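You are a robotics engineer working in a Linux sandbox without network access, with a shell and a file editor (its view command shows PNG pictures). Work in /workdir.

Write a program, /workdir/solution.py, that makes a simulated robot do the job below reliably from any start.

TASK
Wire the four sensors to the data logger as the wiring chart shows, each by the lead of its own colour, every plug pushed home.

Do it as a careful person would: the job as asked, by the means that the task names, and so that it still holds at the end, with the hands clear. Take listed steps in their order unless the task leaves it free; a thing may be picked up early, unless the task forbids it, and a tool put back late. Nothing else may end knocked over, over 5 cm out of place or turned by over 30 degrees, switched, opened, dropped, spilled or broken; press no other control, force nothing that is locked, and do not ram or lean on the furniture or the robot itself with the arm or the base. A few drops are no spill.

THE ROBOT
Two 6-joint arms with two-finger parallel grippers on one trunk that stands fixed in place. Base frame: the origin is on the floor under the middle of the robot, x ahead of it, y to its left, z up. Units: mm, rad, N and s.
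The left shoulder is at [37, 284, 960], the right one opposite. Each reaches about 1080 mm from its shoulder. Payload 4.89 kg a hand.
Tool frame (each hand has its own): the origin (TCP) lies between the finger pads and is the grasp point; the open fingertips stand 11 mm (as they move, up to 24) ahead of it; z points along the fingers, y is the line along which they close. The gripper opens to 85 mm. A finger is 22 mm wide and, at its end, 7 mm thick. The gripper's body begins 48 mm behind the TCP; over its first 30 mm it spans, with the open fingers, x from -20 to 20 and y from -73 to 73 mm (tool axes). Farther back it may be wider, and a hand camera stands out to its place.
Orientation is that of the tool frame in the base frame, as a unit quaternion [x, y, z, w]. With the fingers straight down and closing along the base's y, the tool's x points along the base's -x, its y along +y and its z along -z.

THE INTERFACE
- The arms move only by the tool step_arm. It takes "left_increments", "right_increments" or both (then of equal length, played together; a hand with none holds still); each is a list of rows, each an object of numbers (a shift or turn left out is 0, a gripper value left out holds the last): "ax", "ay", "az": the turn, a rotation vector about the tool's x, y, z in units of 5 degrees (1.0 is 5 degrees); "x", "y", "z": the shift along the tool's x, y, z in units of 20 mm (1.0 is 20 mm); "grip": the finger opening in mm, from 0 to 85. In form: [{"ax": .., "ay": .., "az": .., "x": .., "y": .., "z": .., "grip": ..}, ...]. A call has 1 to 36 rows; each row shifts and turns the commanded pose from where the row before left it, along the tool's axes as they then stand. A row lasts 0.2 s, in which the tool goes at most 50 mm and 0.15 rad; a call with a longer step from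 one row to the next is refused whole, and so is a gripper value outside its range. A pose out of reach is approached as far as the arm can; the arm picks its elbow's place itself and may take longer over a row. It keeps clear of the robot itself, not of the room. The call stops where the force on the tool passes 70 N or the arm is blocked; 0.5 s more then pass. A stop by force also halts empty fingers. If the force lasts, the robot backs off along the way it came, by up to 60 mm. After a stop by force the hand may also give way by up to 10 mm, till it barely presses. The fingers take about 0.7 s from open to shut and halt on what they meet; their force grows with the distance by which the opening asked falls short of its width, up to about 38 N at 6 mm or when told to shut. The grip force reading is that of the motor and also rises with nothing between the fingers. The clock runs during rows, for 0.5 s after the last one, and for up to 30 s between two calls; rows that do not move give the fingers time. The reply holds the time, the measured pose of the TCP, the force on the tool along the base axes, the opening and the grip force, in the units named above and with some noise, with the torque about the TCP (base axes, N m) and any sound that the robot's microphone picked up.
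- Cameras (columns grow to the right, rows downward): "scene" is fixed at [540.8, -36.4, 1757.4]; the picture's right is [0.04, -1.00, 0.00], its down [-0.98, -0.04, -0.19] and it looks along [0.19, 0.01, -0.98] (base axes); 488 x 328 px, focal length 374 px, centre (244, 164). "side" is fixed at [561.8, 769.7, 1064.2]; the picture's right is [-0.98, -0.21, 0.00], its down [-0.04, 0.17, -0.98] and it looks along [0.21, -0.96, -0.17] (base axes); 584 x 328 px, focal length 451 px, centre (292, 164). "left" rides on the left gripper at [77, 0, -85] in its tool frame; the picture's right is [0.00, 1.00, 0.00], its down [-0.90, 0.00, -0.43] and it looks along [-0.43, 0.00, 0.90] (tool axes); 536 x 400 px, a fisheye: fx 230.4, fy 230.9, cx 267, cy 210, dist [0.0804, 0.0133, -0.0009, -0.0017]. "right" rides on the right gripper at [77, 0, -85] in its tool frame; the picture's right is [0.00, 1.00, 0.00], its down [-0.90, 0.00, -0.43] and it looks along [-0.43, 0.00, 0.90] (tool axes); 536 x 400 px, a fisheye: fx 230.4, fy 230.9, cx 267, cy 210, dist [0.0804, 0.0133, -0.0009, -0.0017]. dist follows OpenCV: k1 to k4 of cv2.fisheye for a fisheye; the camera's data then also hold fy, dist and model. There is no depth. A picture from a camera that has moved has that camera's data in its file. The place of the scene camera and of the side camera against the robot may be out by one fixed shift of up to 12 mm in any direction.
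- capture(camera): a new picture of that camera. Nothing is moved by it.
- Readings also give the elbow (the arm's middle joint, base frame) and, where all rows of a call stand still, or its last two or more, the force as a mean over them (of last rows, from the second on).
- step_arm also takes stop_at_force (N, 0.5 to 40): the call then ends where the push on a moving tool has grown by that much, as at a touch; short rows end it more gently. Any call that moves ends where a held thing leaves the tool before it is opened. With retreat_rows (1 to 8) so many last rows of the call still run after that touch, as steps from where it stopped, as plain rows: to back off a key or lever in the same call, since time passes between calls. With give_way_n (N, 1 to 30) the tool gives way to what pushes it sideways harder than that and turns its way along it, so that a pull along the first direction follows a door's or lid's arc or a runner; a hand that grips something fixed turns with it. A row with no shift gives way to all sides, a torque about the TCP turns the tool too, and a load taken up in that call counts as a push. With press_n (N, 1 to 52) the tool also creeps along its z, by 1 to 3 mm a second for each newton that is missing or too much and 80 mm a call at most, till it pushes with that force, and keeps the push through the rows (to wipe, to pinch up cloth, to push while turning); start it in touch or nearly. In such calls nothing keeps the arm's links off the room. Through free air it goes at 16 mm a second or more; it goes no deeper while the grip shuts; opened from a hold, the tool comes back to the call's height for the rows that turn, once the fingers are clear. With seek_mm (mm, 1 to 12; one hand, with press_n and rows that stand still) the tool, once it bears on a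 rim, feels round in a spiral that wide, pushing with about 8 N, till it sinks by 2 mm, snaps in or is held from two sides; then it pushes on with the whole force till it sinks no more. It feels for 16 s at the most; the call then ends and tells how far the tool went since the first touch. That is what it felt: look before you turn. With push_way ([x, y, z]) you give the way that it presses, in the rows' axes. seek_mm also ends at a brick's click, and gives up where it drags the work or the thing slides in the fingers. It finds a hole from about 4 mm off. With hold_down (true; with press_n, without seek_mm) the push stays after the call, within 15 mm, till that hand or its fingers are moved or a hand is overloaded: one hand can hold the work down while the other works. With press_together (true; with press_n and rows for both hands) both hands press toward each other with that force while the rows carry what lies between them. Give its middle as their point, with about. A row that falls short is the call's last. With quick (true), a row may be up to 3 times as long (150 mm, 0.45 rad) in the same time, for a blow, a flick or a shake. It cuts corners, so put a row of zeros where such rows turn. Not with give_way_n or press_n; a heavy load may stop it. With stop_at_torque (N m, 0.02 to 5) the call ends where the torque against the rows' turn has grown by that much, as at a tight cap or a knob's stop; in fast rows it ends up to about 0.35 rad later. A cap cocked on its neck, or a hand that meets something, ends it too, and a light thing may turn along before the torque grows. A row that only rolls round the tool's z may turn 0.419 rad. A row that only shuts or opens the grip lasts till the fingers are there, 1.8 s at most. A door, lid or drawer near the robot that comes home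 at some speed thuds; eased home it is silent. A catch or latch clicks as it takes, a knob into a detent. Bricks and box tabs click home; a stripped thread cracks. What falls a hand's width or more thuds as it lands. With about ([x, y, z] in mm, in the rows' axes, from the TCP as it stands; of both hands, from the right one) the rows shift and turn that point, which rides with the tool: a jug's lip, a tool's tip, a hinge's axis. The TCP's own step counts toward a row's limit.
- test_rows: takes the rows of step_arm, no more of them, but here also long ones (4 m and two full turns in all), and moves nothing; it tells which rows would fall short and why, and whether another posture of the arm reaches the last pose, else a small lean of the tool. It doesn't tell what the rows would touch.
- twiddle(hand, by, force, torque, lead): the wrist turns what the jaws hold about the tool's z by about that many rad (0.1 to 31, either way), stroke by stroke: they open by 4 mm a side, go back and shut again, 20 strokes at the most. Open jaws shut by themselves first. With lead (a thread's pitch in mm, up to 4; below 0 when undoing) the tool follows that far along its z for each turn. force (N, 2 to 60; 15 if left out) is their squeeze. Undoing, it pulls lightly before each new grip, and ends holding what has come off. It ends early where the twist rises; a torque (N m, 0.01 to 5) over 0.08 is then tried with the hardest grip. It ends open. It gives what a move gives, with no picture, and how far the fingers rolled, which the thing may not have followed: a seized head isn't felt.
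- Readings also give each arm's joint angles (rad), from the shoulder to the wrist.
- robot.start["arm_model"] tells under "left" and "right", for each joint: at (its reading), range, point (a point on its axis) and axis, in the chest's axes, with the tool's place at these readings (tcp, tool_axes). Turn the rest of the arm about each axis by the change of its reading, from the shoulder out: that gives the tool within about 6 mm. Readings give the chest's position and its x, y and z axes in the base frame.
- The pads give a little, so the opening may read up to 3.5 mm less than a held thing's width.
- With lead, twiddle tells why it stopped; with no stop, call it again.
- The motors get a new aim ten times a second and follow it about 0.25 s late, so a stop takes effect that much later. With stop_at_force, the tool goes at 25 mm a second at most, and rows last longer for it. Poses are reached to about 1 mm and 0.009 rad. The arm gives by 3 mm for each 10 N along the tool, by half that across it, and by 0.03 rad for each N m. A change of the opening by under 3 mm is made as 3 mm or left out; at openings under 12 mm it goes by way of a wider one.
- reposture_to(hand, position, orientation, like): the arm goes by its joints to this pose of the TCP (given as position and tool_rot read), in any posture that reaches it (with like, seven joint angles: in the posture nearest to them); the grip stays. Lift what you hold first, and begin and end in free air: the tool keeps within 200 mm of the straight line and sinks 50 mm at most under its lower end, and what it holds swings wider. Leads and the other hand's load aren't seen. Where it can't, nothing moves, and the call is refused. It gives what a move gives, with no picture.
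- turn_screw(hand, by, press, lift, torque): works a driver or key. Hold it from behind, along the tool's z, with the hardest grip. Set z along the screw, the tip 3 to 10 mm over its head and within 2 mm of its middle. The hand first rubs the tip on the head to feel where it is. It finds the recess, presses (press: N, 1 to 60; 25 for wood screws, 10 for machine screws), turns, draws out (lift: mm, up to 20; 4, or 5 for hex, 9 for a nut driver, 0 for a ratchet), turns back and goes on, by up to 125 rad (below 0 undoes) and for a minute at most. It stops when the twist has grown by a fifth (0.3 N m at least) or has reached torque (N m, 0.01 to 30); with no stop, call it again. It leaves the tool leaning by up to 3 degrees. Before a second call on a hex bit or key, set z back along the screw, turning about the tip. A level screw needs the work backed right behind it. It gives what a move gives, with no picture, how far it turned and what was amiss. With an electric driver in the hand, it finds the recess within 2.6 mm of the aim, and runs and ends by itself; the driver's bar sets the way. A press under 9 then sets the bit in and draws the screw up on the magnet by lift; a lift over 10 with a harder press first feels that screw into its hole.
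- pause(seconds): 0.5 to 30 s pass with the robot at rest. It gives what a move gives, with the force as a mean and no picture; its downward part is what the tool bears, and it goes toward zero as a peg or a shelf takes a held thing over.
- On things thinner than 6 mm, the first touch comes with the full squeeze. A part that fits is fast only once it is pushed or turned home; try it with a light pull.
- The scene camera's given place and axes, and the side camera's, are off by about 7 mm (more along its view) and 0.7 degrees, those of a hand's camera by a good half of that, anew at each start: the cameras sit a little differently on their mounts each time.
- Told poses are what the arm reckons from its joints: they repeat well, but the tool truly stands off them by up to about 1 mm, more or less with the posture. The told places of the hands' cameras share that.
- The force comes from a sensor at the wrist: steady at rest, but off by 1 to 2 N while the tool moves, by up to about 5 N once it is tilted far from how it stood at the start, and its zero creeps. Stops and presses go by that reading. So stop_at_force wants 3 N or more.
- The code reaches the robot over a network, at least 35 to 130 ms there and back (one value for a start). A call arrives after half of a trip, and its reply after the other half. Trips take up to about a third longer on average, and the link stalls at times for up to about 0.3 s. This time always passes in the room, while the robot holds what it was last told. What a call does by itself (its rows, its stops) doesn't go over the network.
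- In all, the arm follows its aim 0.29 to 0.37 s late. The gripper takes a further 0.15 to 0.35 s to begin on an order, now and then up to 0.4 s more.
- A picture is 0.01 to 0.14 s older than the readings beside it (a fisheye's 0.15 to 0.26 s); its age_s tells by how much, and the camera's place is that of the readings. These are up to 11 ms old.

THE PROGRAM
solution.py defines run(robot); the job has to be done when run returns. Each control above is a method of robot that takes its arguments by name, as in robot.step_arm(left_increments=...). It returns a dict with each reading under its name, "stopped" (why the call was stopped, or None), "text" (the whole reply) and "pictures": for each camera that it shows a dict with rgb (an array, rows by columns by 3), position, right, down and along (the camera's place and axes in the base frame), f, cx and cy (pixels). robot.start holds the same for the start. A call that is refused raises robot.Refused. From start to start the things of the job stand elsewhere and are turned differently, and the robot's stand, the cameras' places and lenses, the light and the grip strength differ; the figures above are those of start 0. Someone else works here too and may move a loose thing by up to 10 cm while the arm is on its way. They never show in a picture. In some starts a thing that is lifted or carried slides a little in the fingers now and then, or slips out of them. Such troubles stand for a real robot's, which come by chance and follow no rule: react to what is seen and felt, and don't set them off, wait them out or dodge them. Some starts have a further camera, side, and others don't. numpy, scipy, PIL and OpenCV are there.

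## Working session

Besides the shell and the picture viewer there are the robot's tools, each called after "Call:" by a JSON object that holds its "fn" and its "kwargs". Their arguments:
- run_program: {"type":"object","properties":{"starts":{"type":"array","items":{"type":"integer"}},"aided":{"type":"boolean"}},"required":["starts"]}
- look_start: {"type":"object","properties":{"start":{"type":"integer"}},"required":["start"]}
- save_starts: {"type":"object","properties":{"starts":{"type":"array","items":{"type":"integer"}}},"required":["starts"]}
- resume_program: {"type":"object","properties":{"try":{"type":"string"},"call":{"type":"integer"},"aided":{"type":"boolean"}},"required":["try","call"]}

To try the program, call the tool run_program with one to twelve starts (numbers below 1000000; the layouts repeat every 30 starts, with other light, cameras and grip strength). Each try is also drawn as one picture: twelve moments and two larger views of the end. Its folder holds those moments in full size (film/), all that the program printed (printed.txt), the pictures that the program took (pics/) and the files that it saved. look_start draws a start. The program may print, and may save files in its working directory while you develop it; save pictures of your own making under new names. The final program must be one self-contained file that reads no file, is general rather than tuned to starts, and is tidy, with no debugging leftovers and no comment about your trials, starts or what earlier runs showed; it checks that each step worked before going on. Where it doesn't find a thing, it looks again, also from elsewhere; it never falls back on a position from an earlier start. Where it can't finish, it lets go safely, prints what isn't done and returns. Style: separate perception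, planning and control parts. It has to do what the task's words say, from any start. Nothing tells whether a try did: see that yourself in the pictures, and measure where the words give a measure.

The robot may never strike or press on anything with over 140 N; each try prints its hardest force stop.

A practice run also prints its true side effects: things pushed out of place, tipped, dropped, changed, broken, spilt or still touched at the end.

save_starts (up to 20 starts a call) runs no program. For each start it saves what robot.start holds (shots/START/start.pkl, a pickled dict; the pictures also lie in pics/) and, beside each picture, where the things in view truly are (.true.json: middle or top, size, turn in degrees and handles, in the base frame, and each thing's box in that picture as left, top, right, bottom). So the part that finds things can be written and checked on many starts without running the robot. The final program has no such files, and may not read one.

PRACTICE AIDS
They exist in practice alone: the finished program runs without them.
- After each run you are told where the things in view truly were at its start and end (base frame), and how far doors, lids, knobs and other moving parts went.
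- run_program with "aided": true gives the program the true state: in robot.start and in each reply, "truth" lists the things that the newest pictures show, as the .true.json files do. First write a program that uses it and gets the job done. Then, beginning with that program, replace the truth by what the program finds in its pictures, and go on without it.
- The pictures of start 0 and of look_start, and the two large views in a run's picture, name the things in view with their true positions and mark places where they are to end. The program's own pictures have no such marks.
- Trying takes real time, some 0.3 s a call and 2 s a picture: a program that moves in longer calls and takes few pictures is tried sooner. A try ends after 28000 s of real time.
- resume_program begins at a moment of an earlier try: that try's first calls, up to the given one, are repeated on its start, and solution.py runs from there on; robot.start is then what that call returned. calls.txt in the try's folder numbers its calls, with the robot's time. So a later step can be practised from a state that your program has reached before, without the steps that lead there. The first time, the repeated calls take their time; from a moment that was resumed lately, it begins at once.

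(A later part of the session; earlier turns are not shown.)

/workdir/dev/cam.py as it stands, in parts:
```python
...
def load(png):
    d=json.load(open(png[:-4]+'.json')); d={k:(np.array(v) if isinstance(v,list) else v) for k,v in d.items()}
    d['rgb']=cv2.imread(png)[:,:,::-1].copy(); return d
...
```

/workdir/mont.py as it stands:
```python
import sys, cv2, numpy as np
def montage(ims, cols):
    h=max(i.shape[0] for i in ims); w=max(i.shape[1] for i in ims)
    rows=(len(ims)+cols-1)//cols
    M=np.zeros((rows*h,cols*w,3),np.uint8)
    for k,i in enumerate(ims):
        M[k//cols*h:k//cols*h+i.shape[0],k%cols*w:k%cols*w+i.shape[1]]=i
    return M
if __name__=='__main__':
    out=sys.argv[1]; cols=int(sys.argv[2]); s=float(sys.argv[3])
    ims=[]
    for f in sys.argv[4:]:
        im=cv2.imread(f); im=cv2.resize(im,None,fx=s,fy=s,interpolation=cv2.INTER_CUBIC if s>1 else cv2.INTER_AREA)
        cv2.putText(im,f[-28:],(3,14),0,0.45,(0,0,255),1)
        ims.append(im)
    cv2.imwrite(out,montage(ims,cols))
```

View /workdir/v/a.png

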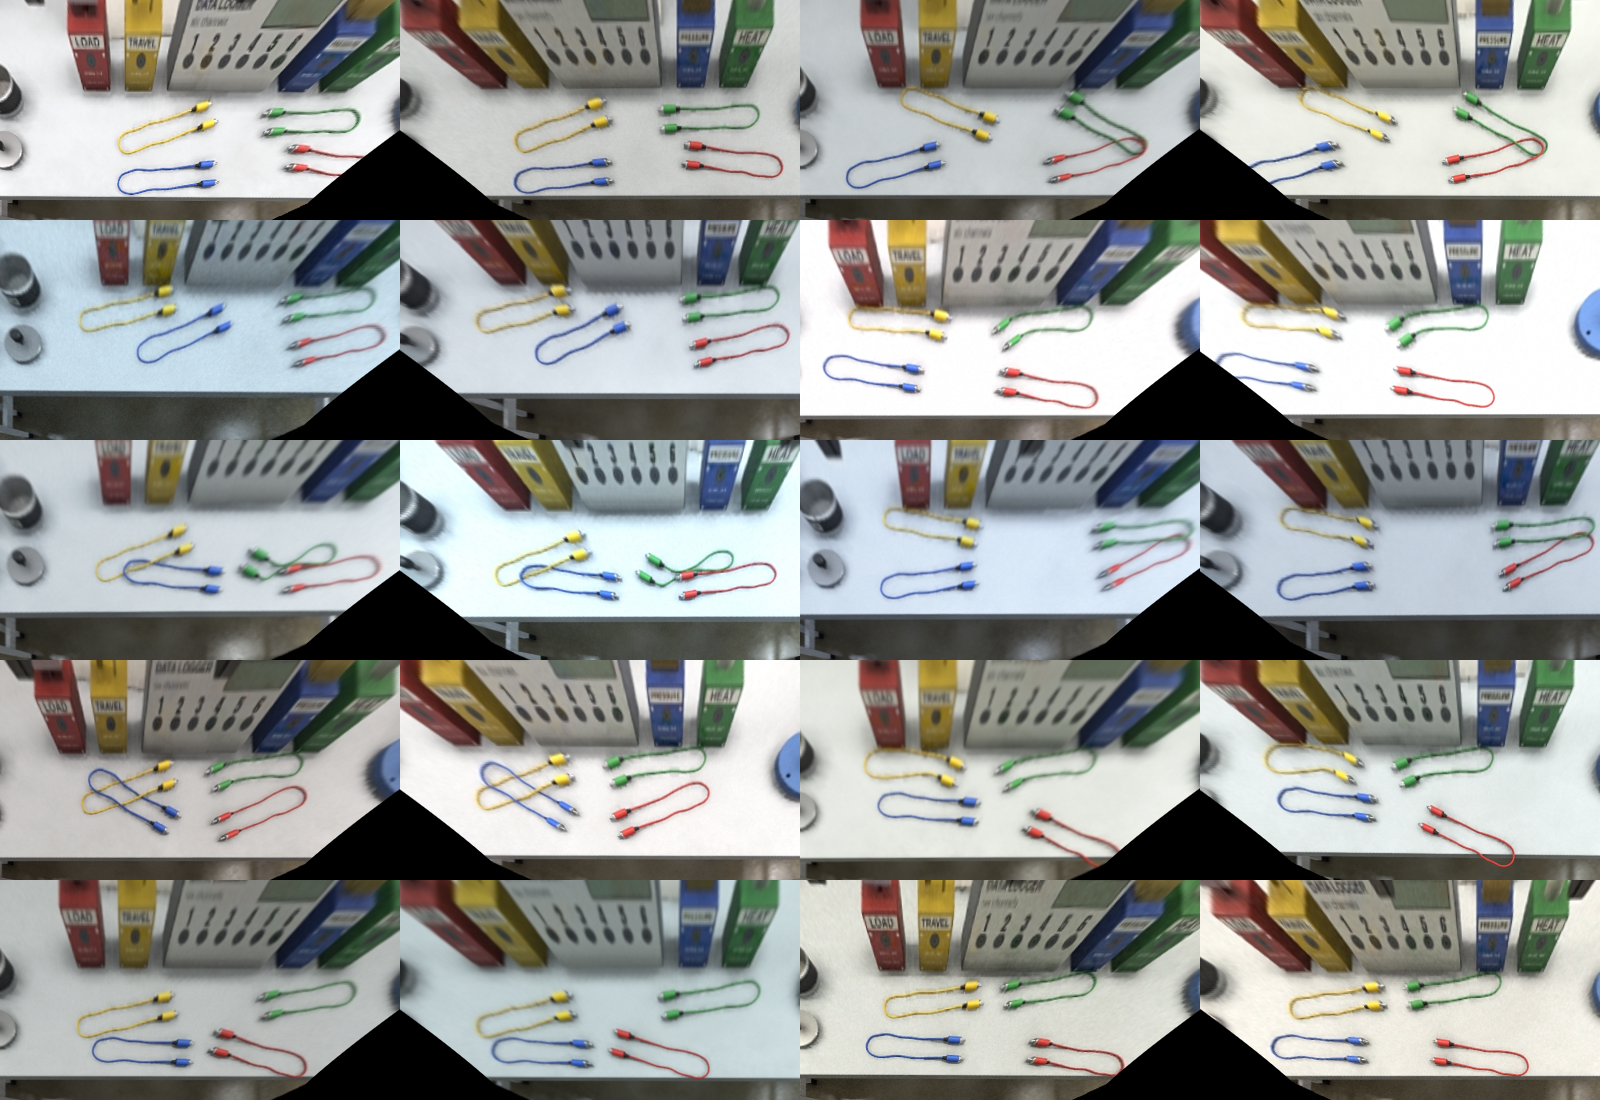

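View /workdir/v/b.png

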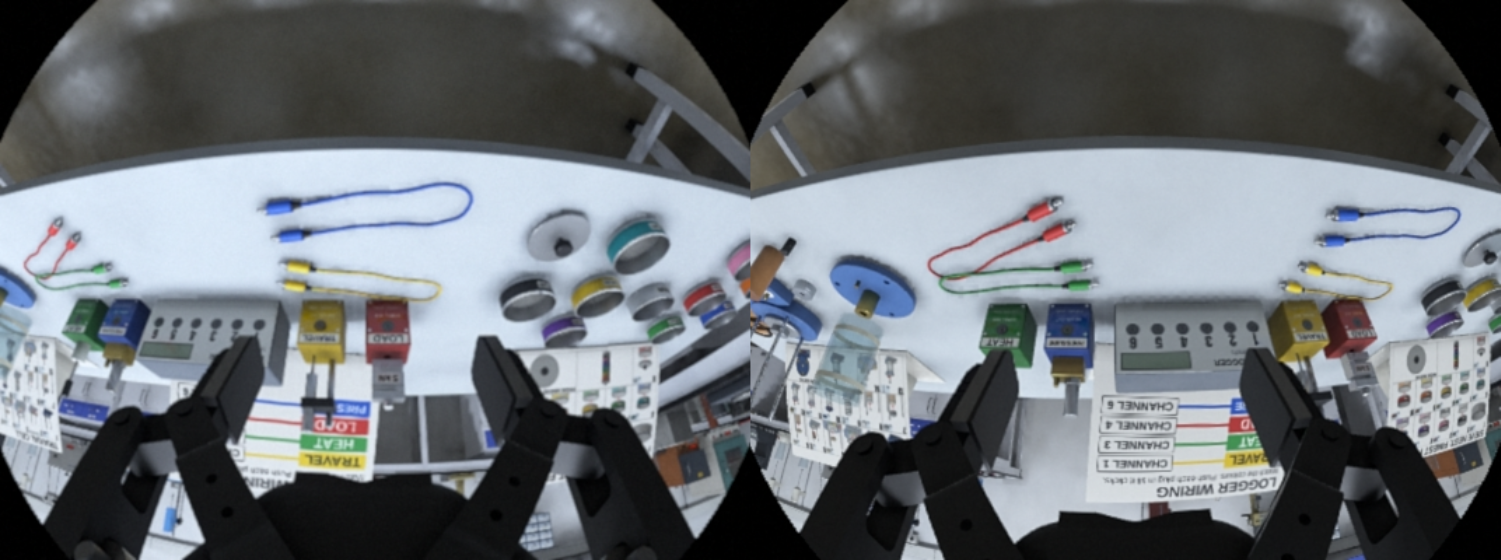

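```bash
mkdir -p /workdir/src; cd /workdir/src; cat > 00_head.py <<'EOF'
"""Wire four sensors to a data logger as its wiring chart shows.

The two hand cameras find the equipment, calibrate themselves on its sockets and
read the chart. Then the leads are wired one plug at a time: look, choose a
grasp, pick the plug up, push it home and check it. A plug that lies badly is
first moved to a better place, by its body or by its cord.

Parts: geometry, perception, planning, control, the job. Units are mm, N and
degrees.
"""
import itertools
from dataclasses import dataclass, field, replace

import cv2
import numpy as np
from scipy import ndimage, optimize
from scipy.spatial.transform import Rotation

HANDS = ("left", "right")
SIDE = {"left": 1.0, "right": -1.0}
COLOURS = ("red", "yellow", "green", "blue")
UP = np.array([0.0, 0.0, 1.0])

# The plug, along its axis from its middle toward the pin.
PLUG_REAR, BODY_REAR, BODY_FRONT, COLLAR_FRONT, PIN_TIP = -25.0, -15.0, 11.0, 15.0, 25.0
PLUG_RADIUS, CORD_RADIUS, CORD_LENGTH = 7.0, 2.0, 400.0

# The equipment.
CHANNELS, CHANNEL_PITCH, RING_RADIUS = 6, 34.0, 8.75
EOF
cat > 10_geometry.py <<'EOF'


# =============================================================================
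# Geometry
# =============================================================================

def unit(vector):
    return np.asarray(vector, float) / np.linalg.norm(vector)


def wrap(angle):
    return (angle + 180.0) % 360.0 - 180.0


def level(heading):
    """The level unit vector with this heading."""
    return np.array([np.cos(np.radians(heading)), np.sin(np.radians(heading)), 0.0])


def heading_of(vector):
    return float(np.degrees(np.arctan2(vector[1], vector[0])))


def tool_axes(heading, pitch, roll=0.0):
    """Axes of a tool that points down, with its camera behind it as seen along the heading.

    The pitch leans the fingertips forward and the roll leans them to the left.
    """
    turn = Rotation.from_euler("ZXY", [heading, roll, -pitch], degrees=True)
    return turn.as_matrix() @ np.diag([-1.0, 1.0, -1.0])


def tool_angles(axes):
    """Heading, pitch and roll of a tool."""
    heading, roll, back = Rotation.from_matrix(axes @ np.diag([-1.0, 1.0, -1.0])).as_euler("ZXY", degrees=True)
    return np.array([heading, -back, roll])


@dataclass(frozen=True)
class Pose:
    position: np.ndarray
    axes: np.ndarray

    def to_base(self, points):
        return self.position + np.asarray(points, float) @ self.axes.T

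    def to_local(self, points):
        return (np.asarray(points, float) - self.position) @ self.axes

    def shifted(self, shift):
        return Pose(self.position + shift, self.axes)


@dataclass(frozen=True)
class Grid:
    """Square cells on a plane: rows run along `down`, columns along `right`."""
    corner: np.ndarray
    down: np.ndarray
    right: np.ndarray
    shape: tuple
    cell: float

    @staticmethod
    def around(middle, down, right, height, width, cell):
        shape = (2 * int(height / cell / 2) + 1, 2 * int(width / cell / 2) + 1)
        corner = middle - cell * (shape[0] // 2 * down + shape[1] // 2 * right)
        return Grid(corner, down, right, shape, cell)

    def point(self, row, column):
        return self.corner + self.cell * (np.multiply.outer(row, self.down) + np.multiply.outer(column, self.right))

    def points(self):
        return self.point(*np.indices(self.shape))

    def index(self, points):
        offset = (np.asarray(points, float) - self.corner) / self.cell
        return offset @ self.down, offset @ self.right

    def lookup(self, layer, points, outside=0.0):
        return ndimage.map_coordinates(layer, self.index(points), order=1, cval=outside)


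def disc(diameter):
    size = 2 * int(diameter / 2) + 1
    return cv2.getStructuringElement(cv2.MORPH_ELLIPSE, (size, size))


def box_corners(xs, ys, zs):
    return np.array(list(itertools.product(xs, ys, zs)), float)


def fingertip(opening):
    """How far the fingertips stand ahead of the TCP: they swing on links of 57 mm."""
    return np.sqrt(57.0 ** 2 - (opening / 2 - 6.0) ** 2) - 33.0


def finger_parts(opening):
    """The corners of convex pieces that make up the fingers, in the tool frame: pads first."""
    inner, tip = opening / 2, fingertip(opening)
    crank = np.arctan2(inner - 4.9, tip + 32.0) - 0.718
    knuckle_y, knuckle_z = 30.6 + 31.8 * np.cos(crank + 0.13), -83.5 - 31.8 * np.sin(crank + 0.13)
    joint = box_corners((-14, 14), (inner + 8, inner + 32), (tip - 51,))
    pad = box_corners((-11, 11), (inner, inner + 7), (tip - 38, tip))
    back = np.vstack([box_corners((-8, 8), (inner + 5, inner + 7), (tip - 2,)),
                      box_corners((-8, 8), (inner + 5, inner + 14), (tip - 18, tip - 34))])
    shank = np.vstack([box_corners((-14, 14), (inner + 2, inner + 16), (tip - 36,)), joint])
    outer = np.vstack([joint, box_corners((-14, 14), (knuckle_y - 12, knuckle_y + 7), (knuckle_z,))])
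    link = np.vstack([box_corners((-20, 20), (inner + 1, inner + 14), (tip - 40,)),
                      box_corners((-20, 20), (5, 20), (-78,))])
    return [part * (1, side, 1) for part in (pad, back, shank, outer, link) for side in (1, -1)]


PALM = [box_corners((-20, 20), (-30, 30), (-78, -48)), box_corners((-32, 32), (-38, 38), (-140, -78))]
EOF
cat > 20_view.py <<'EOF'


# =============================================================================
# Perception: pictures
# =============================================================================

LENS_PLACE = np.array([77.0, 0.0, -85.0])
FIELD_OF_VIEW = np.radians(60.0)


class View:
    """A picture from a hand camera, with the pose of the hand at that moment."""

    def __init__(self, picture, tool, opening, mount_error):
        self.tool, self.opening = tool, opening
        self.focal = np.array([picture["f"], picture.get("fy", picture["f"])], float)
        self.centre = np.array([picture["cx"], picture["cy"]], float)
        self.distortion = np.asarray(picture.get("dist", np.zeros(4)), float)
        self.told = Pose(np.asarray(picture["position"], float),
                         np.column_stack([picture["right"], picture["down"], picture["along"]]).astype(float))
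        self.camera = self.corrected(mount_error)
        self.clear = self._clear_pixels(picture["rgb"].shape[:2])
        self.image = self._balanced(picture["rgb"].astype(np.float32))

    def corrected(self, mount_error):
        """The camera's pose, given its shift (mm) and turn (rad) from the told one."""
        return Pose(self.told.to_base(mount_error[:3]),
                    self.told.axes @ Rotation.from_rotvec(mount_error[3:]).as_matrix())

    def _bend(self, angle):
        return angle * np.polyval([*self.distortion[::-1], 1.0], angle ** 2)

    def project(self, points, camera=None):
        local = (camera or self.camera).to_local(points)
        radius = np.hypot(local[..., 0], local[..., 1]) + 1e-9
        angle = np.minimum(np.arctan2(radius, local[..., 2]), np.pi / 2)
        return self.centre + self.focal * local[..., :2] * (self._bend(angle) / radius)[..., None]

    def rays(self, pixels):
        flat = (np.asarray(pixels, float) - self.centre) / self.focal
        bent = np.linalg.norm(flat, axis=-1, keepdims=True) + 1e-9
        angles = np.linspace(0.0, np.pi / 2, 500)
        angle = np.interp(bent, self._bend(angles), angles)
        return np.concatenate([flat * np.sin(angle) / bent, np.cos(angle)], axis=-1) @ self.camera.axes.T

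    def sample(self, layer, points):
        """The values of a picture-sized layer where a two-dimensional array of points shows."""
        return cv2.remap(layer, self.project(points).astype(np.float32), None, cv2.INTER_LINEAR)

    def sees(self, points):
        return self.sample(self.clear, np.atleast_2d(points).reshape(1, -1, 3)).reshape(np.shape(points)[:-1]) > 0.5

    def _clear_pixels(self, shape):
        """1 where the lens shows the room, 0 outside its circle and on the gripper."""
        clear = np.zeros(shape, np.uint8)
        cv2.circle(clear, tuple(int(c) for c in self.centre), int(self.focal[0] * self._bend(FIELD_OF_VIEW)), 1, -1)
        for part in finger_parts(self.opening) + PALM:
            edges = np.vstack([part, (part[:, None] + part[None]).reshape(-1, 3) / 2])
            outline = cv2.convexHull(np.rint(self.project(self.tool.to_base(edges))).astype(np.int32))
            cv2.fillConvexPoly(clear, outline, 0)
        return cv2.erode(clear, disc(3)).astype(np.float32)

    def _balanced(self, rgb):
        """The picture scaled so that its light grey surfaces are white, that is 1."""
        pixels = rgb[self.clear > 0]
        top, low = pixels.max(axis=1), pixels.min(axis=1)
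        plain = top - low < 0.25 * top
        light = plain & (low >= np.percentile(low[plain], 65))
        return rgb / np.median(pixels[light], axis=0)


def tints(image):
    """How strongly each pixel shows each of the four colours: 0 for not at all, 1 for fully."""
    r, g, b = np.moveaxis(image, -1, 0)
    excess = np.stack([(r - np.maximum(g, b)) / 0.55, (np.minimum(r, g) - b) / 0.50,
                       (g - np.maximum(r, b)) / 0.38, (b - np.maximum(r, g)) / 0.42])
    excess = np.where(excess >= excess.max(axis=0), excess, 0.0) / (image.max(axis=-1) + 0.15)
    return dict(zip(COLOURS, np.clip(excess, 0.0, 1.0).astype(np.float32)))
EOF
cat > /workdir/build.py <<'EOF'
import glob,sys
src=''.join(open(f).read() for f in sorted(glob.glob('/workdir/src/*.py')))
open('/workdir/dev/sol.py','w').write(src)
if len(sys.argv)>1:
    extra=''.join(open(f).read() for f in sys.argv[1:] if f!='-')
    open('/workdir/solution.py','w').write(src+extra)
EOF
cat > /workdir/dev/util.py <<'EOF'
import sys,pickle,glob,os,json,time
sys.path.insert(0,'/workdir'); sys.path.insert(0,'/workdir/dev')
from sol import *
from mont import montage
np.set_printoptions(precision=2,suppress=True,linewidth=200)
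def oldview(f,hand,mount=np.zeros(6)):
    d=pickle.load(open(f,'rb')); s=d['state']
    return View(d['pic'],Pose(np.array(s[hand+'_position']),Rotation.from_quat(s[hand+'_tool_rot']).as_matrix()),s[hand+'_opening'],mount)
def u8(im): return np.ascontiguousarray(np.clip(im*220,0,255).astype(np.uint8)[...,::-1])
def big(im,s): return cv2.resize(im,None,fx=s,fy=s,interpolation=cv2.INTER_CUBIC)
def tintimg(t):
    C=dict(red=(1,0,0),yellow=(1,1,0),green=(0,1,0),blue=(0.2,0.4,1))
    return sum(t[c][...,None]*np.array(C[c]) for c in C)
EOF
cd /workdir; python3 build.py; python3 - <<'EOF'
import sys; sys.path.insert(0,'dev')
from util import *
ims=[]
for f,h in [('runs/004_start0/a2.pkl','left'),('runs/004_start0/a5.pkl','left'),('runs/003_start0/a5.pkl','right'),('runs/006_start122/L.pkl','left'),('runs/006_start123/R.pkl','right'),('runs/006_start124/L.pkl','left')]:
    v=oldview(f,h); im=u8(v.image)
    cs,_=cv2.findContours(v.clear.astype(np.uint8),cv2.RETR_LIST,cv2.CHAIN_APPROX_NONE); cv2.drawContours(im,cs,-1,(255,0,255),1)
    ims+=[im,u8(tintimg(tints(v.image)))]
cv2.imwrite('v/a.png',montage([ims[i] for i in (0,2,4,1,3,5,6,8,10,7,9,11)],3))
EOF
```

```text
(no output)
```

View /workdir/v/a.png

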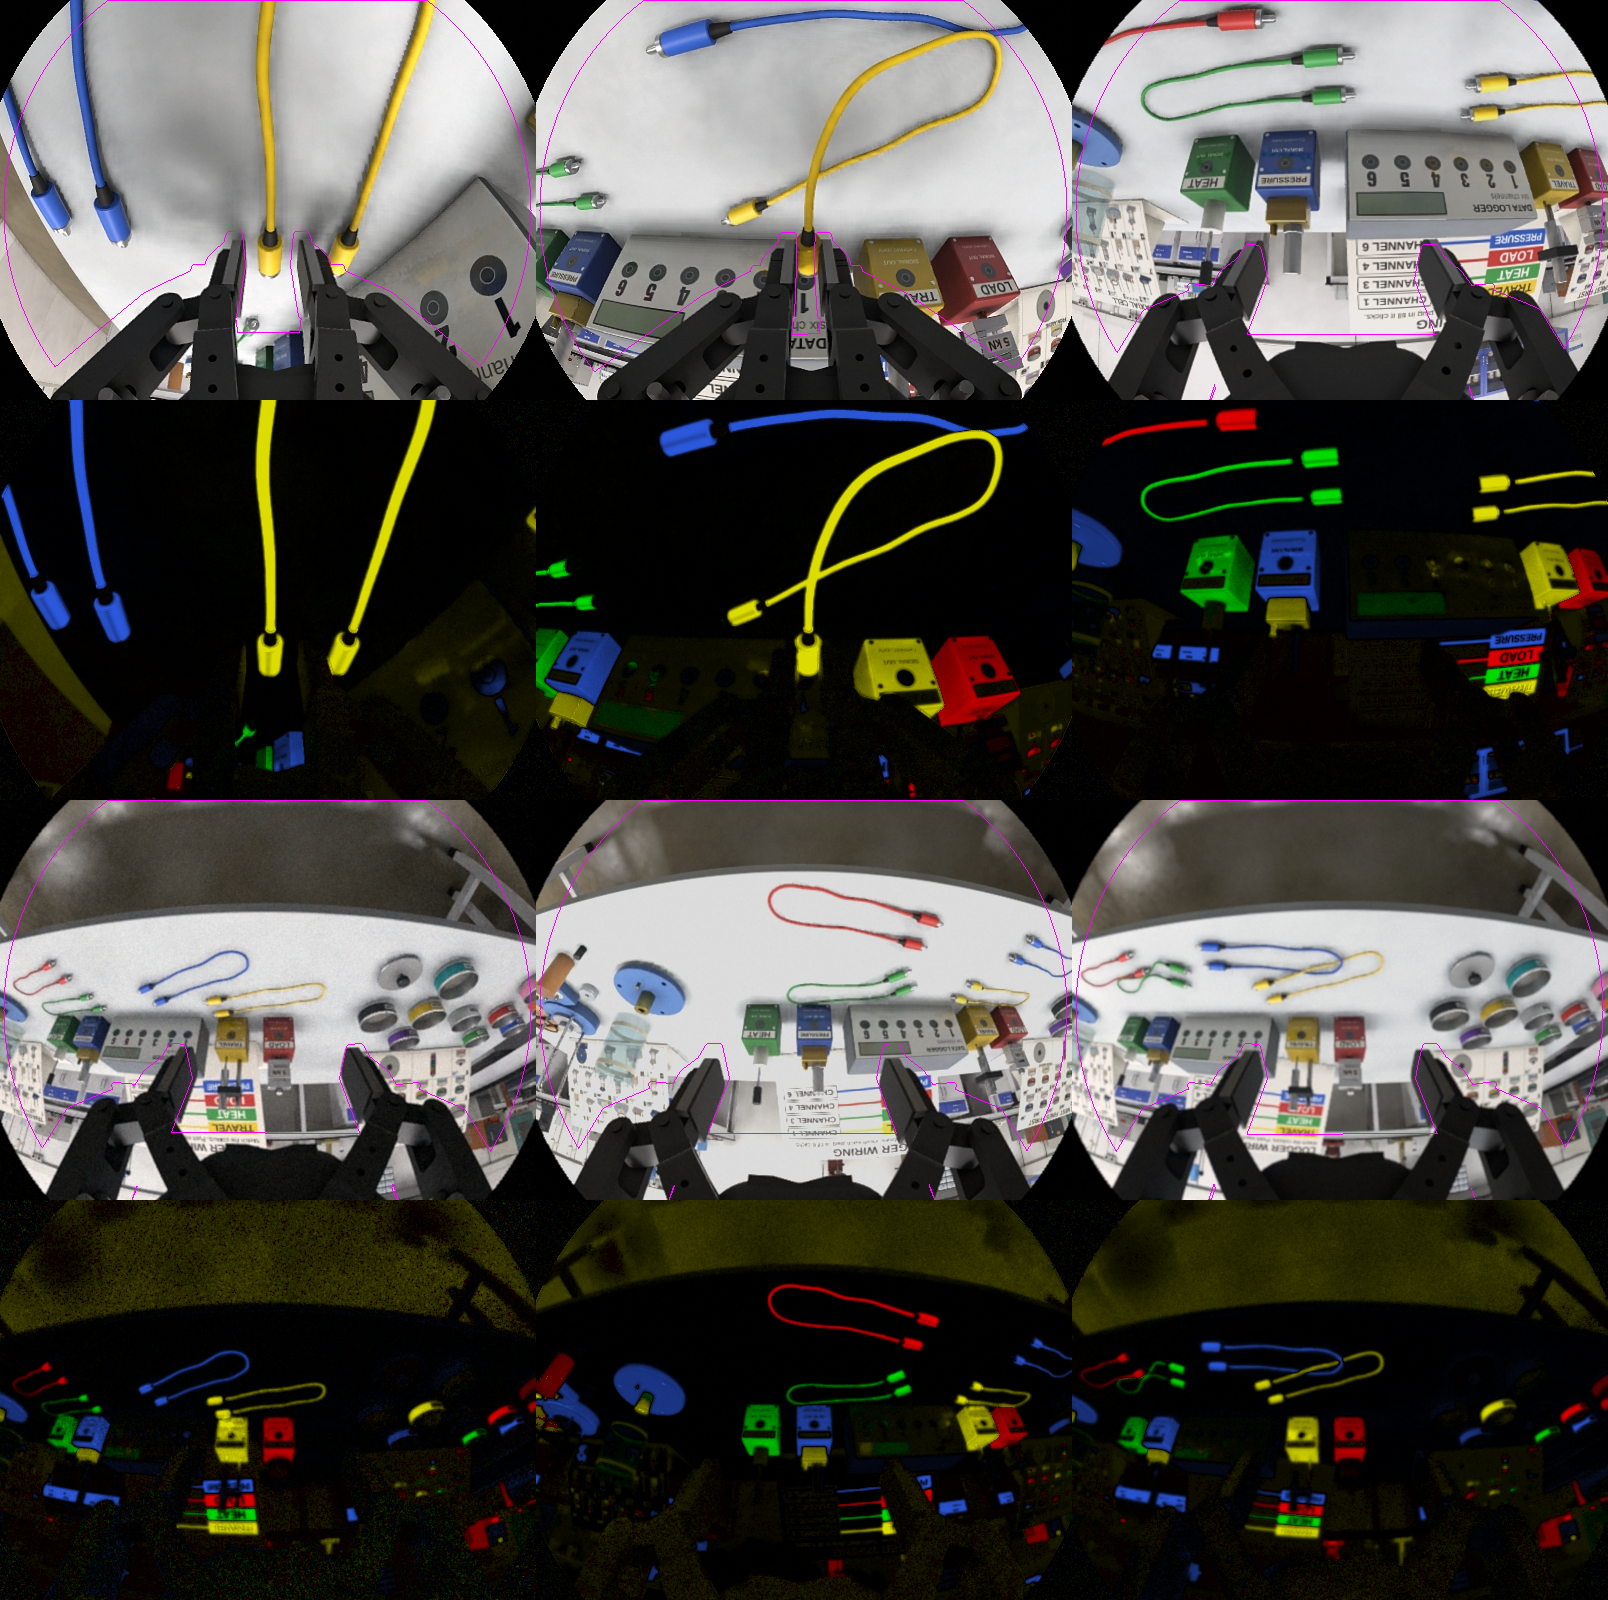

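```bash
cd /workdir/src; cat > 30_equipment.py <<'EOF'


# =============================================================================
# Perception: the bench, the equipment and its sockets
# =============================================================================

AHEAD, LEFT = level(0.0), level(90.0)


def bench_frame(origin, heading):
    """A frame on the bench top at the foot of the front faces: x into them, y to the left, z up."""
    return Pose(np.asarray(origin, float), np.column_stack([level(heading), level(heading + 90.0), UP]))


def find_bench_height(views):
    """The height at which the thin coloured things, the leads, fall together in two views."""
    thin = []
    for view in views:
        layers = np.dstack(list(tints(view.image).values()))
        thin.append(cv2.morphologyEx(layers, cv2.MORPH_TOPHAT, disc(15)) * view.clear[..., None])
    heights, agreement = np.arange(620.0, 840.0, 4.0), []
    for height in heights:
        points = Grid.around(np.array([740.0, 0.0, height]), -AHEAD, -LEFT, 360, 760, 3.0).points()
        first, second = (np.clip(view.sample(layers, points) - 0.15, 0, 1) for view, layers in zip(views, thin))
        agreement.append((first * second).sum() / (np.linalg.norm(first) * np.linalg.norm(second) + 1e-6))
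    best = int(np.argmax(ndimage.gaussian_filter1d(agreement, 1.0)))
    return heights[best] - 2 * CORD_RADIUS if agreement[best] > 0.15 else None


def find_sensor_row(views, height):
    """The bench frame and each sensor's place along it, from the feet of four coloured boxes in a row."""
    grid = Grid.around(np.array([860.0, 0.0, height]), -AHEAD, -LEFT, 560, 1100, 2.0)
    points = grid.points()
    shown = [(view, tints(view.image)) for view in views]
    blobs = []
    for colour in COLOURS:
        mask = np.all([view.sample(tint[colour], points) > 0.45 for view, tint in shown], axis=0).astype(np.uint8)
        mask = cv2.morphologyEx(cv2.morphologyEx(mask, cv2.MORPH_CLOSE, disc(3)), cv2.MORPH_OPEN, disc(11))
        labels, count = ndimage.label(mask)
        blobs.append([points[labels == k] for k in range(1, count + 1)])

    def foot(blob, inward):
        depth = blob @ inward
        near = blob[depth < depth.min() + 24.0]
        middle = near.mean(axis=0)
        return middle + inward * (np.percentile(near @ inward, 4) - middle @ inward)

    rows = []
    for choice in itertools.product(*blobs):
        inward = AHEAD
        for _ in range(3):
            feet = np.array([foot(blob, inward) for blob in choice])
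            inward = np.cross(np.linalg.svd(feet - feet.mean(axis=0))[2][0], UP)
            inward = inward * np.sign(inward[0])
        frame = bench_frame(feet.mean(axis=0), heading_of(inward))
        local = frame.to_local(feet)
        gaps = np.diff(np.sort(local[:, 1]))
        if np.abs(local[:, 0]).max() < 15 and gaps.min() > 50 and CHANNELS * CHANNEL_PITCH < gaps.max() < 500:
            rows.append((gaps.sum() + 10 * np.abs(local[:, 0]).max(), frame, local[:, 1]))
    if not rows:
        return None
    _, frame, places = min(rows, key=lambda row: row[0])
    order = np.sort(places)
    widest = int(np.argmax(np.diff(order)))
    logger = order[widest:widest + 2].mean()
    return frame.shifted(frame.axes[:, 1] * logger), dict(zip(COLOURS, places - logger))


def roundness(view, grid):
    """For each cell of a front face, how well the edges around it form a socket's ring (up to 1)."""
    points = grid.points()
    image = cv2.GaussianBlur(view.sample(view.image, points), (0, 0), 0.6 / grid.cell)
    dy, dx = np.gradient(image, grid.cell, axis=(0, 1))
    weight = view.sample(view.clear, points) / ((dx * dx + dy * dy).sum(axis=2) + 0.015 ** 2)
    reach = int(RING_RADIUS / grid.cell) + 4
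    y, x = np.mgrid[-reach:reach + 1, -reach:reach + 1] * grid.cell
    rim = np.exp(-0.5 * ((np.hypot(x, y) - RING_RADIUS) / 0.6) ** 2)
    rim, angle = rim / rim.sum(), 2 * np.arctan2(y, x)
    return (cv2.filter2D(((dx * dx - dy * dy).sum(axis=2) * weight).astype(np.float32), -1, rim * np.cos(angle))
            + cv2.filter2D((2 * (dx * dy).sum(axis=2) * weight).astype(np.float32), -1, rim * np.sin(angle)))


def face_grid(frame, middle, height, width, cell=0.5):
    return Grid.around(middle, -UP, -frame.axes[:, 1], height, width, cell)


def find_channels(view, frame):
    """The logger's sockets, as the best row of evenly spaced rings on or near the front plane."""
    best = (0.4, None)
    offsets = CHANNEL_PITCH * ((CHANNELS - 1) / 2 - np.arange(CHANNELS))
    for depth in np.arange(-21.0, 22.0, 3.0):
        grid = face_grid(frame, frame.to_base([depth, 0.0, 55.0]), 110, 320, 1.0)
        rings = cv2.dilate(roundness(view, grid), disc(3))
        row = np.mean([np.roll(rings, int(round(offset)), axis=1) for offset in offsets], axis=0)
        peak = np.unravel_index(np.argmax(row), row.shape)
        if row[peak] > best[0]:
            best = (row[peak], grid.point(*peak) + np.outer(offsets, frame.axes[:, 1]))
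    return best[1]


def find_ring(view, frame, guess, within):
    """The middle of the socket's ring near a guess, on the front plane through the guess."""
    sight = guess - view.camera.position
    if unit(sight) @ frame.axes[:, 0] < 0.5 or np.linalg.norm(sight) > 290 or not view.sees(guess):
        return None
    span = 2 * (within + RING_RADIUS + 3)
    grid = face_grid(frame, guess, span, span)
    score = roundness(view, grid) * (np.linalg.norm(grid.points() - guess, axis=2) <= within)
    if score.max() < 0.45:
        return None
    middle = grid.point(*np.unravel_index(np.argmax(score), score.shape))

    angles = np.radians(np.arange(0.0, 360.0, 7.5))
    spokes = np.outer(np.cos(angles), grid.right) + np.outer(np.sin(angles), grid.down)
    radii = RING_RADIUS + np.arange(-3.0, 3.01, 0.1)
    points = middle + spokes[:, None] * radii[:, None]
    profile = ndimage.gaussian_filter1d(view.sample(view.image, points), 5.0, axis=1, order=1, mode="nearest")
    outward = unit(np.median(profile[:, 20:41].sum(axis=1), axis=0))
    edge = radii[np.argmax(profile @ outward, axis=1)]
    model = np.column_stack([np.cos(angles), np.sin(angles), np.ones_like(angles)])
    visible = view.sees(points[:, -1])
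    good = visible
    for tolerance in (1.2, 0.7, 0.5):
        if good.mean() < 0.7:
            return None
        circle = np.linalg.lstsq(model[good], edge[good], rcond=None)[0]
        good = visible & (np.abs(model @ circle - edge) < tolerance)
    if good.mean() < 0.7 or abs(circle[2] - RING_RADIUS) > 1.2:
        return None
    return middle + circle[0] * grid.right + circle[1] * grid.down


@dataclass
class Sighting:
    hand: str
    view: View
    socket: object
    pixel: np.ndarray


def calibrate(sightings, frame, sockets):
    """Fit the sockets' places and both cameras' mounts to all sightings of the rings.

    Sockets are named by channel number or by sensor colour. Returns the logger's heading,
    the sockets, the mount error of each hand and the typical misfit in pixels.
    """
    channels = np.arange(1, CHANNELS + 1)
    first = np.concatenate([np.mean([sockets[c] for c in channels], axis=0), [heading_of(frame.axes[:, 0])],
                            *(sockets[colour] for colour in COLOURS), np.zeros(15)])
    scale = np.array([4.0] * 3 + [0.008] * 3)

    def unpack(values):
        logger = bench_frame(values[:3], values[3])
        places = {int(c): logger.to_base([0.0, CHANNEL_PITCH * (channels.mean() - c), 0.0]) for c in channels}
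        places.update(zip(COLOURS, values[4:16].reshape(4, 3)))
        return logger, places, dict(zip(HANDS, values[16:28].reshape(2, 6) * scale))

    def misfits(values):
        logger, places, mounts = unpack(values)
        cameras = {id(s.view): s.view.corrected(mounts[s.hand]) for s in {id(s.view): s for s in sightings}.values()}
        between_arms = values[28:]
        errors = [s.view.project(places[s.socket] + SIDE[s.hand] * between_arms, cameras[id(s.view)]) - s.pixel
                  for s in sightings]
        sensors = logger.to_local(values[4:16].reshape(4, 3))
        return np.concatenate([np.ravel(errors) / 0.3, values[16:28], between_arms / 0.5,
                               sensors[:, 0] / 3.0, sensors[:, 2] / 5.0, (values[4:16] - first[4:16]) / 30.0])

    fit = optimize.least_squares(misfits, first, loss="soft_l1", f_scale=1.5)
    _, places, mounts = unpack(fit.x)
    return fit.x[3], places, mounts, 0.3 * np.median(np.abs(fit.fun[:2 * len(sightings)]))
EOF
cd /workdir; python3 build.py; python3 - <<'EOF'
import sys; sys.path.insert(0,'dev')
from util import *
for s in range(120,130):
    vs=[oldview(f'runs/006_start{s}/L.pkl','left'),oldview(f'runs/006_start{s}/R.pkl','right')]
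    t=time.time();h=find_bench_height(vs); t1=time.time()-t
    fr,pl=find_sensor_row(vs,h)
    print(s,h,fr.position,round(heading_of(fr.axes[:,0]),1),{k:round(v) for k,v in pl.items()},round(t1,2),round(time.time()-t,2))
v=oldview('runs/003_start0/a5.pkl','right')
fr=bench_frame([855,-20,737],1)
ch=find_channels(v,fr); print(ch)
print([find_ring(v,fr,c,6) for c in ch])
EOF
```

```text
120 748.0 [848.44 -30.5  748.  ] 0.5 {'red': 266, 'yellow': 171, 'green': -281, 'blue': -171} 0.33 0.47
121 740.0 [859.02 -26.34 740.  ] 0.2 {'red': 275, 'yellow': 177, 'green': -277, 'blue': -177} 0.32 0.45
122 740.0 [914.48 -75.47 740.  ] 1.6 {'red': 273, 'yellow': 175, 'green': -296, 'blue': -175} 0.32 0.48
123 748.0 [864.17  18.73 748.  ] 2.1 {'red': 280, 'yellow': 182, 'green': -285, 'blue': -182} 0.31 0.45Traceback (most recent call last):
  File "<stdin>", line 6, in <module>
TypeError: cannot unpack non-iterable NoneType object
```

```bash
cd /workdir; python3 - <<'EOF'
import sys; sys.path.insert(0,'dev')
from util import *
ims=[]
for s in [120,122,123,124,125,127]:
    vs=[oldview(f'runs/006_start{s}/L.pkl','left'),oldview(f'runs/006_start{s}/R.pkl','right')]
    h=find_bench_height(vs); print(s,h)
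    grid = Grid.around(np.array([860.0, 0.0, h]), -AHEAD, -LEFT, 560, 1100, 2.0); P=grid.points()
    T=[{c:v.sample(t,P) for c,t in tints(v.image).items()} for v in vs]
    ims+=[u8(tintimg(T[0])),u8(tintimg(T[1])),u8(tintimg({c:((T[0][c]>.45)&(T[1][c]>.45))*1. for c in COLOURS}))]
cv2.imwrite('v/a.png',montage(ims,3))
EOF
```

```text
120 748.0
122 740.0
123 748.0
124 808.0
125 744.0
127 800.0
```

View /workdir/v/a.png

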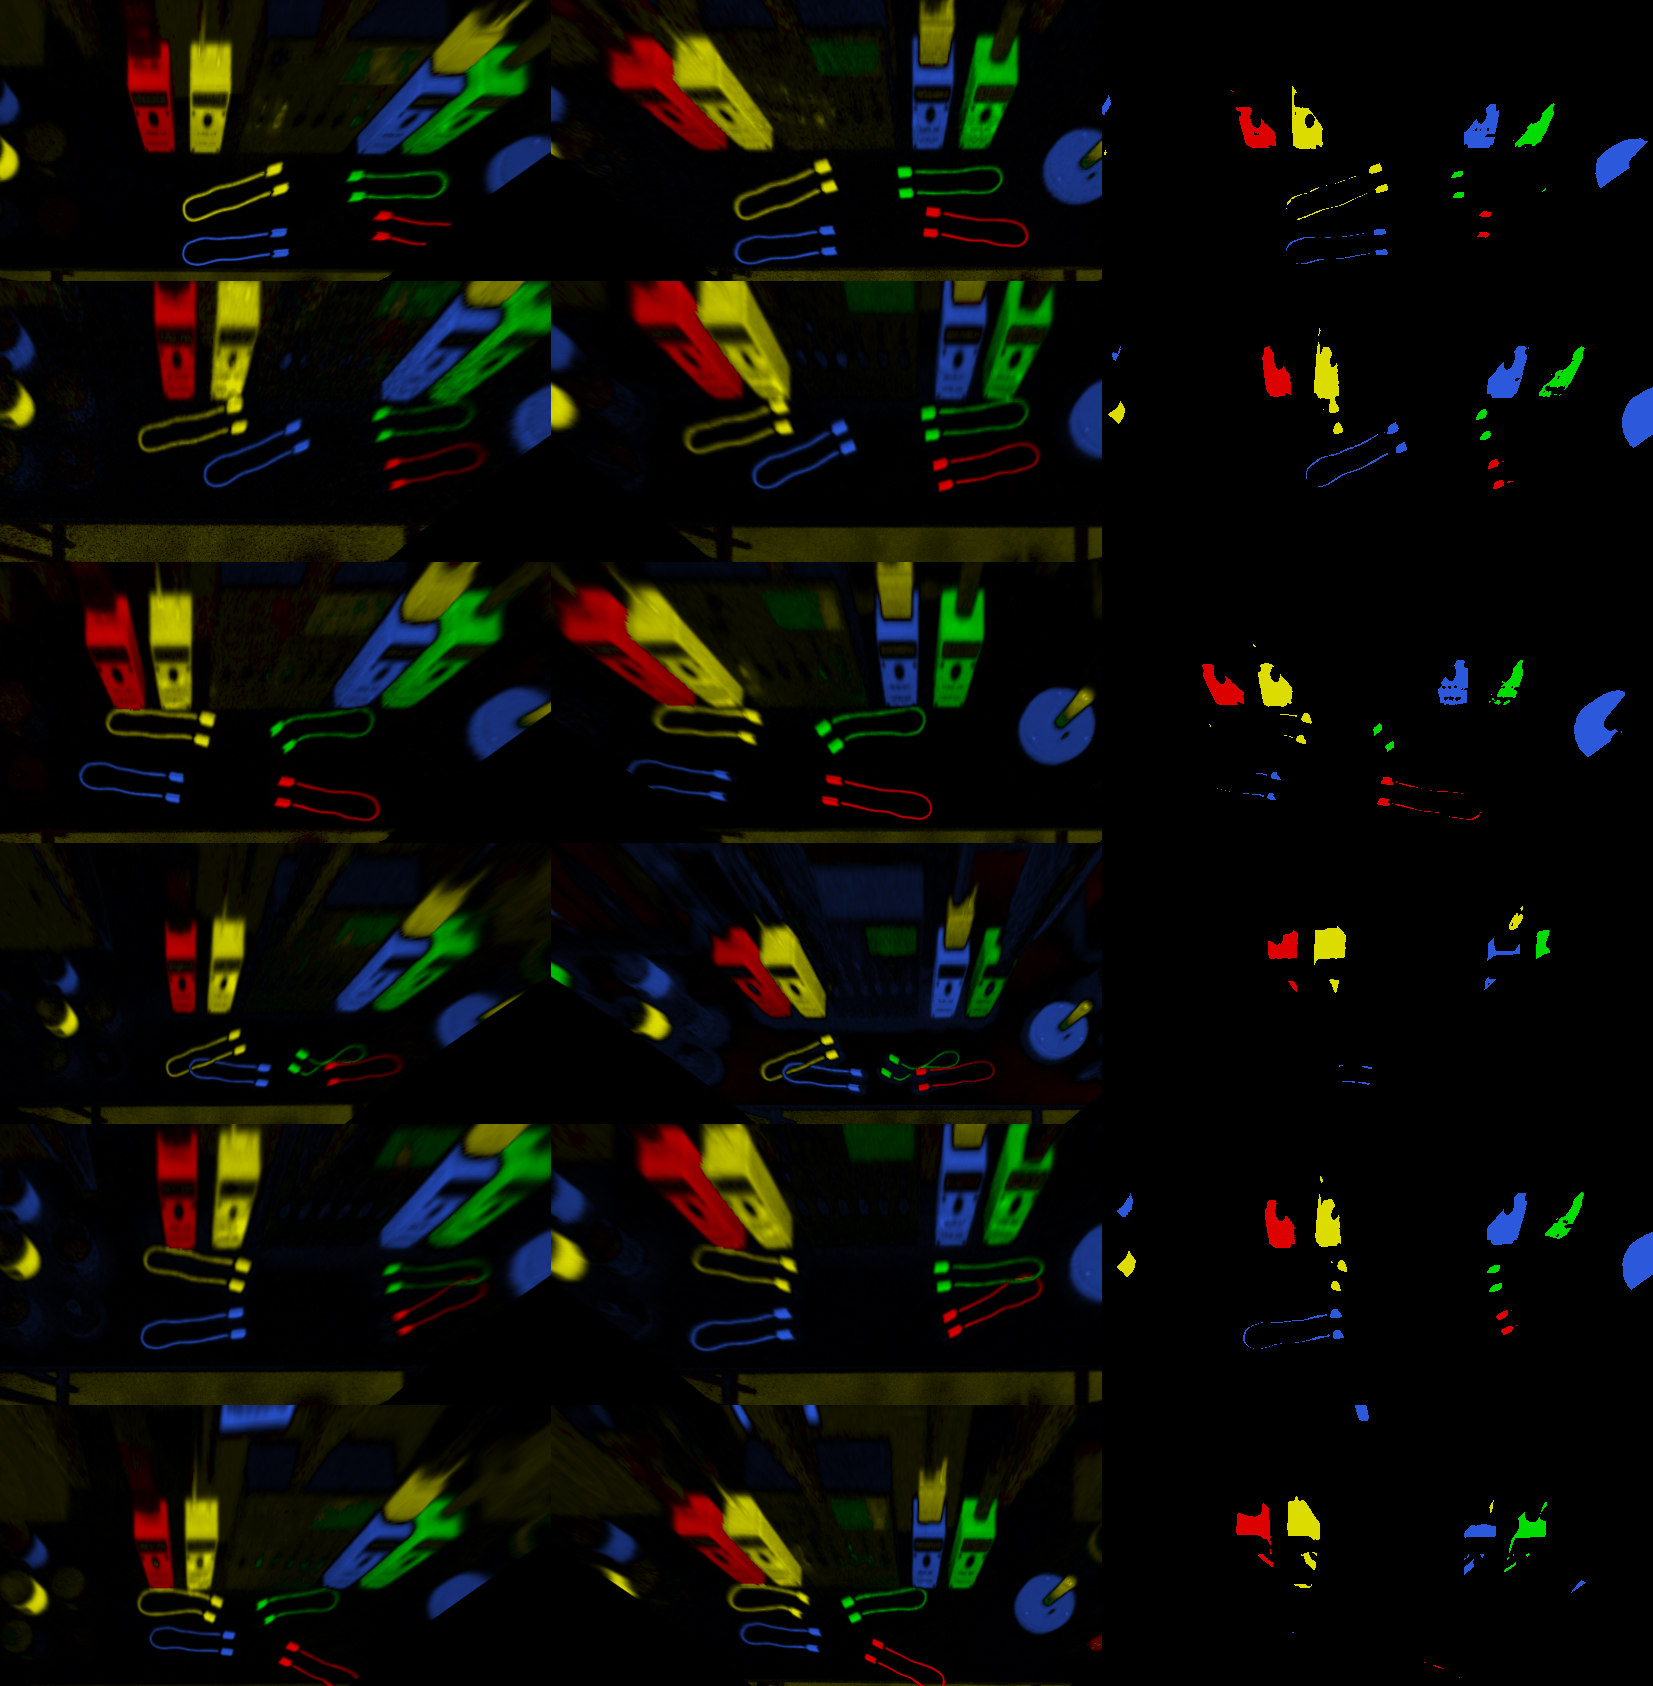

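```bash
cd /workdir; python3 - <<'EOF'
import re
f='src/30_equipment.py'; s=open(f).read()
a=s.index('def find_bench_height'); b=s.index('    def foot(')
s=s[:a]+'''def find_bench_height(views):
    """The height at which the thin coloured things, the leads, fall together in two views."""
    thin = []
    for view in views:
        layers = np.clip(np.dstack(list(view.tints.values())) - 0.2, 0, 1)
        solid = cv2.morphologyEx((layers.max(axis=2) > 0.1).astype(np.uint8), cv2.MORPH_CLOSE, disc(5))
        bulky = cv2.dilate(cv2.morphologyEx(solid, cv2.MORPH_OPEN, disc(13)), disc(25))
        on_white = cv2.blur(view.image.min(axis=2), (21, 21)) > 0.65
        thin.append(layers * (view.clear * on_white * (bulky == 0))[..., None])
    heights, agreement = np.arange(620.0, 840.0, 4.0), []
    for height in heights:
        points = Grid.around(np.array([740.0, 0.0, height]), -AHEAD, -LEFT, 360, 760, 3.0).points()
        first, second = (view.sample(layers, points) for view, layers in zip(views, thin))
        overlap = max((first * np.roll(second, shift, axis=0)).sum() for shift in range(-5, 6))
        agreement.append(overlap / (np.linalg.norm(first) * np.linalg.norm(second) + 1e-6))
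    best = int(np.argmax(ndimage.gaussian_filter1d(agreement, 1.0)))
    return heights[best] - 2 * CORD_RADIUS if agreement[best] > 0.15 else None


def find_sensor_row(views, height):
    """The bench frame and each sensor's place along it, from the feet of four coloured boxes in a row."""
    points = Grid.around(np.array([860.0, 0.0, height]), -AHEAD, -LEFT, 560, 1100, 2.0).points()
    nearest = np.argmin([np.linalg.norm(points - view.camera.position, axis=2) for view in views], axis=0)
    blobs = []
    for colour in COLOURS:
        mask = np.choose(nearest, [view.sample(view.tints[colour], points) > 0.45 for view in views]).astype(np.uint8)
        mask = cv2.morphologyEx(cv2.morphologyEx(mask, cv2.MORPH_CLOSE, disc(3)), cv2.MORPH_OPEN, disc(15))
        labels, count = ndimage.label(mask)
        blobs.append([points[labels == k] for k in range(1, count + 1)])

'''+s[b:]
open(f,'w').write(s)
f='src/20_view.py'; s=open(f).read()
s=s.replace('''astype(np.float32))

    def corrected''','''astype(np.float32))
        self.tints = tints(self.image)

    def corrected''')
open(f,'w').write(s)
EOF
python3 build.py; python3 - <<'EOF'
import sys; sys.path.insert(0,'dev')
from util import *
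for s in range(120,130):
    vs=[oldview(f'runs/006_start{s}/L.pkl','left'),oldview(f'runs/006_start{s}/R.pkl','right')]
    t=time.time();h=find_bench_height(vs); t1=time.time()-t
    fr,pl=find_sensor_row(vs,h)
    print(s,h,fr.position,round(heading_of(fr.axes[:,0]),1),{k:round(v) for k,v in pl.items()},round(t1,2),round(time.time()-t,2))
v=oldview('runs/003_start0/a5.pkl','right')
fr=bench_frame([855,-20,737],1)
ch=find_channels(v,fr); print(ch)
print([find_ring(v,fr,c,6) for c in ch])
EOF
```

```text
120 740.0 [854.78 -34.06 740.  ] 1.0 {'red': 269, 'yellow': 172, 'green': -271, 'blue': -172} 0.35 0.55
121 740.0 [856.71 -25.61 740.  ] -0.2 {'red': 272, 'yellow': 175, 'green': -273, 'blue': -175} 0.34 0.5
122 740.0 [1054.19 -101.19  740.  ] 0.7 {'red': 301, 'yellow': 176, 'green': -275, 'blue': -176} 0.35 0.51
123 744.0 [987.47  33.2  744.  ] 1.3 {'red': 300, 'yellow': 175, 'green': -306, 'blue': -175} 0.33 0.46
124 740.0 [1049.51 -105.94  740.  ] -1.4 {'red': 304, 'yellow': 176, 'green': -282, 'blue': -176} 0.33 0.47
125 744.0 [900.88 -78.37 744.  ] 1.2 {'red': 268, 'yellow': 172, 'green': -273, 'blue': -172} 0.34 0.48
126 744.0 [969.63  27.49 744.  ] 3.1 {'red': 293, 'yellow': 176, 'green': -306, 'blue': -176} 0.32 0.45
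127 748.0 [847.48 -27.58 748.  ] 0.5 {'red': 271, 'yellow': 177, 'green': -271, 'blue': -177} 0.33 0.46
128 740.0 [859.76 -30.39 740.  ] 0.3 {'red': 278, 'yellow': 179, 'green': -281, 'blue': -179} 0.36 0.49
129 724.0 [998.99 -34.86 724.  ] -0.5 {'red': 312, 'yellow': 179, 'green': -310, 'blue': -179} 0.35 0.46
[[ 850.57   61.94  777.  ]
 [ 851.16   27.94  777.  ]
 [ 851.76   -6.05  777.  ]
 [ 852.35  -40.05  777.  ]
 [ 852.94  -74.04  777.  ]
 [ 853.54 -108.04  777.  ]]
[None, None, array([851.75,  -5.88, 777.1 ]), array([852.35, -39.98, 777.14]), array([852.95, -74.31, 777.07]), array([ 853.55, -108.68,  776.83])]
```

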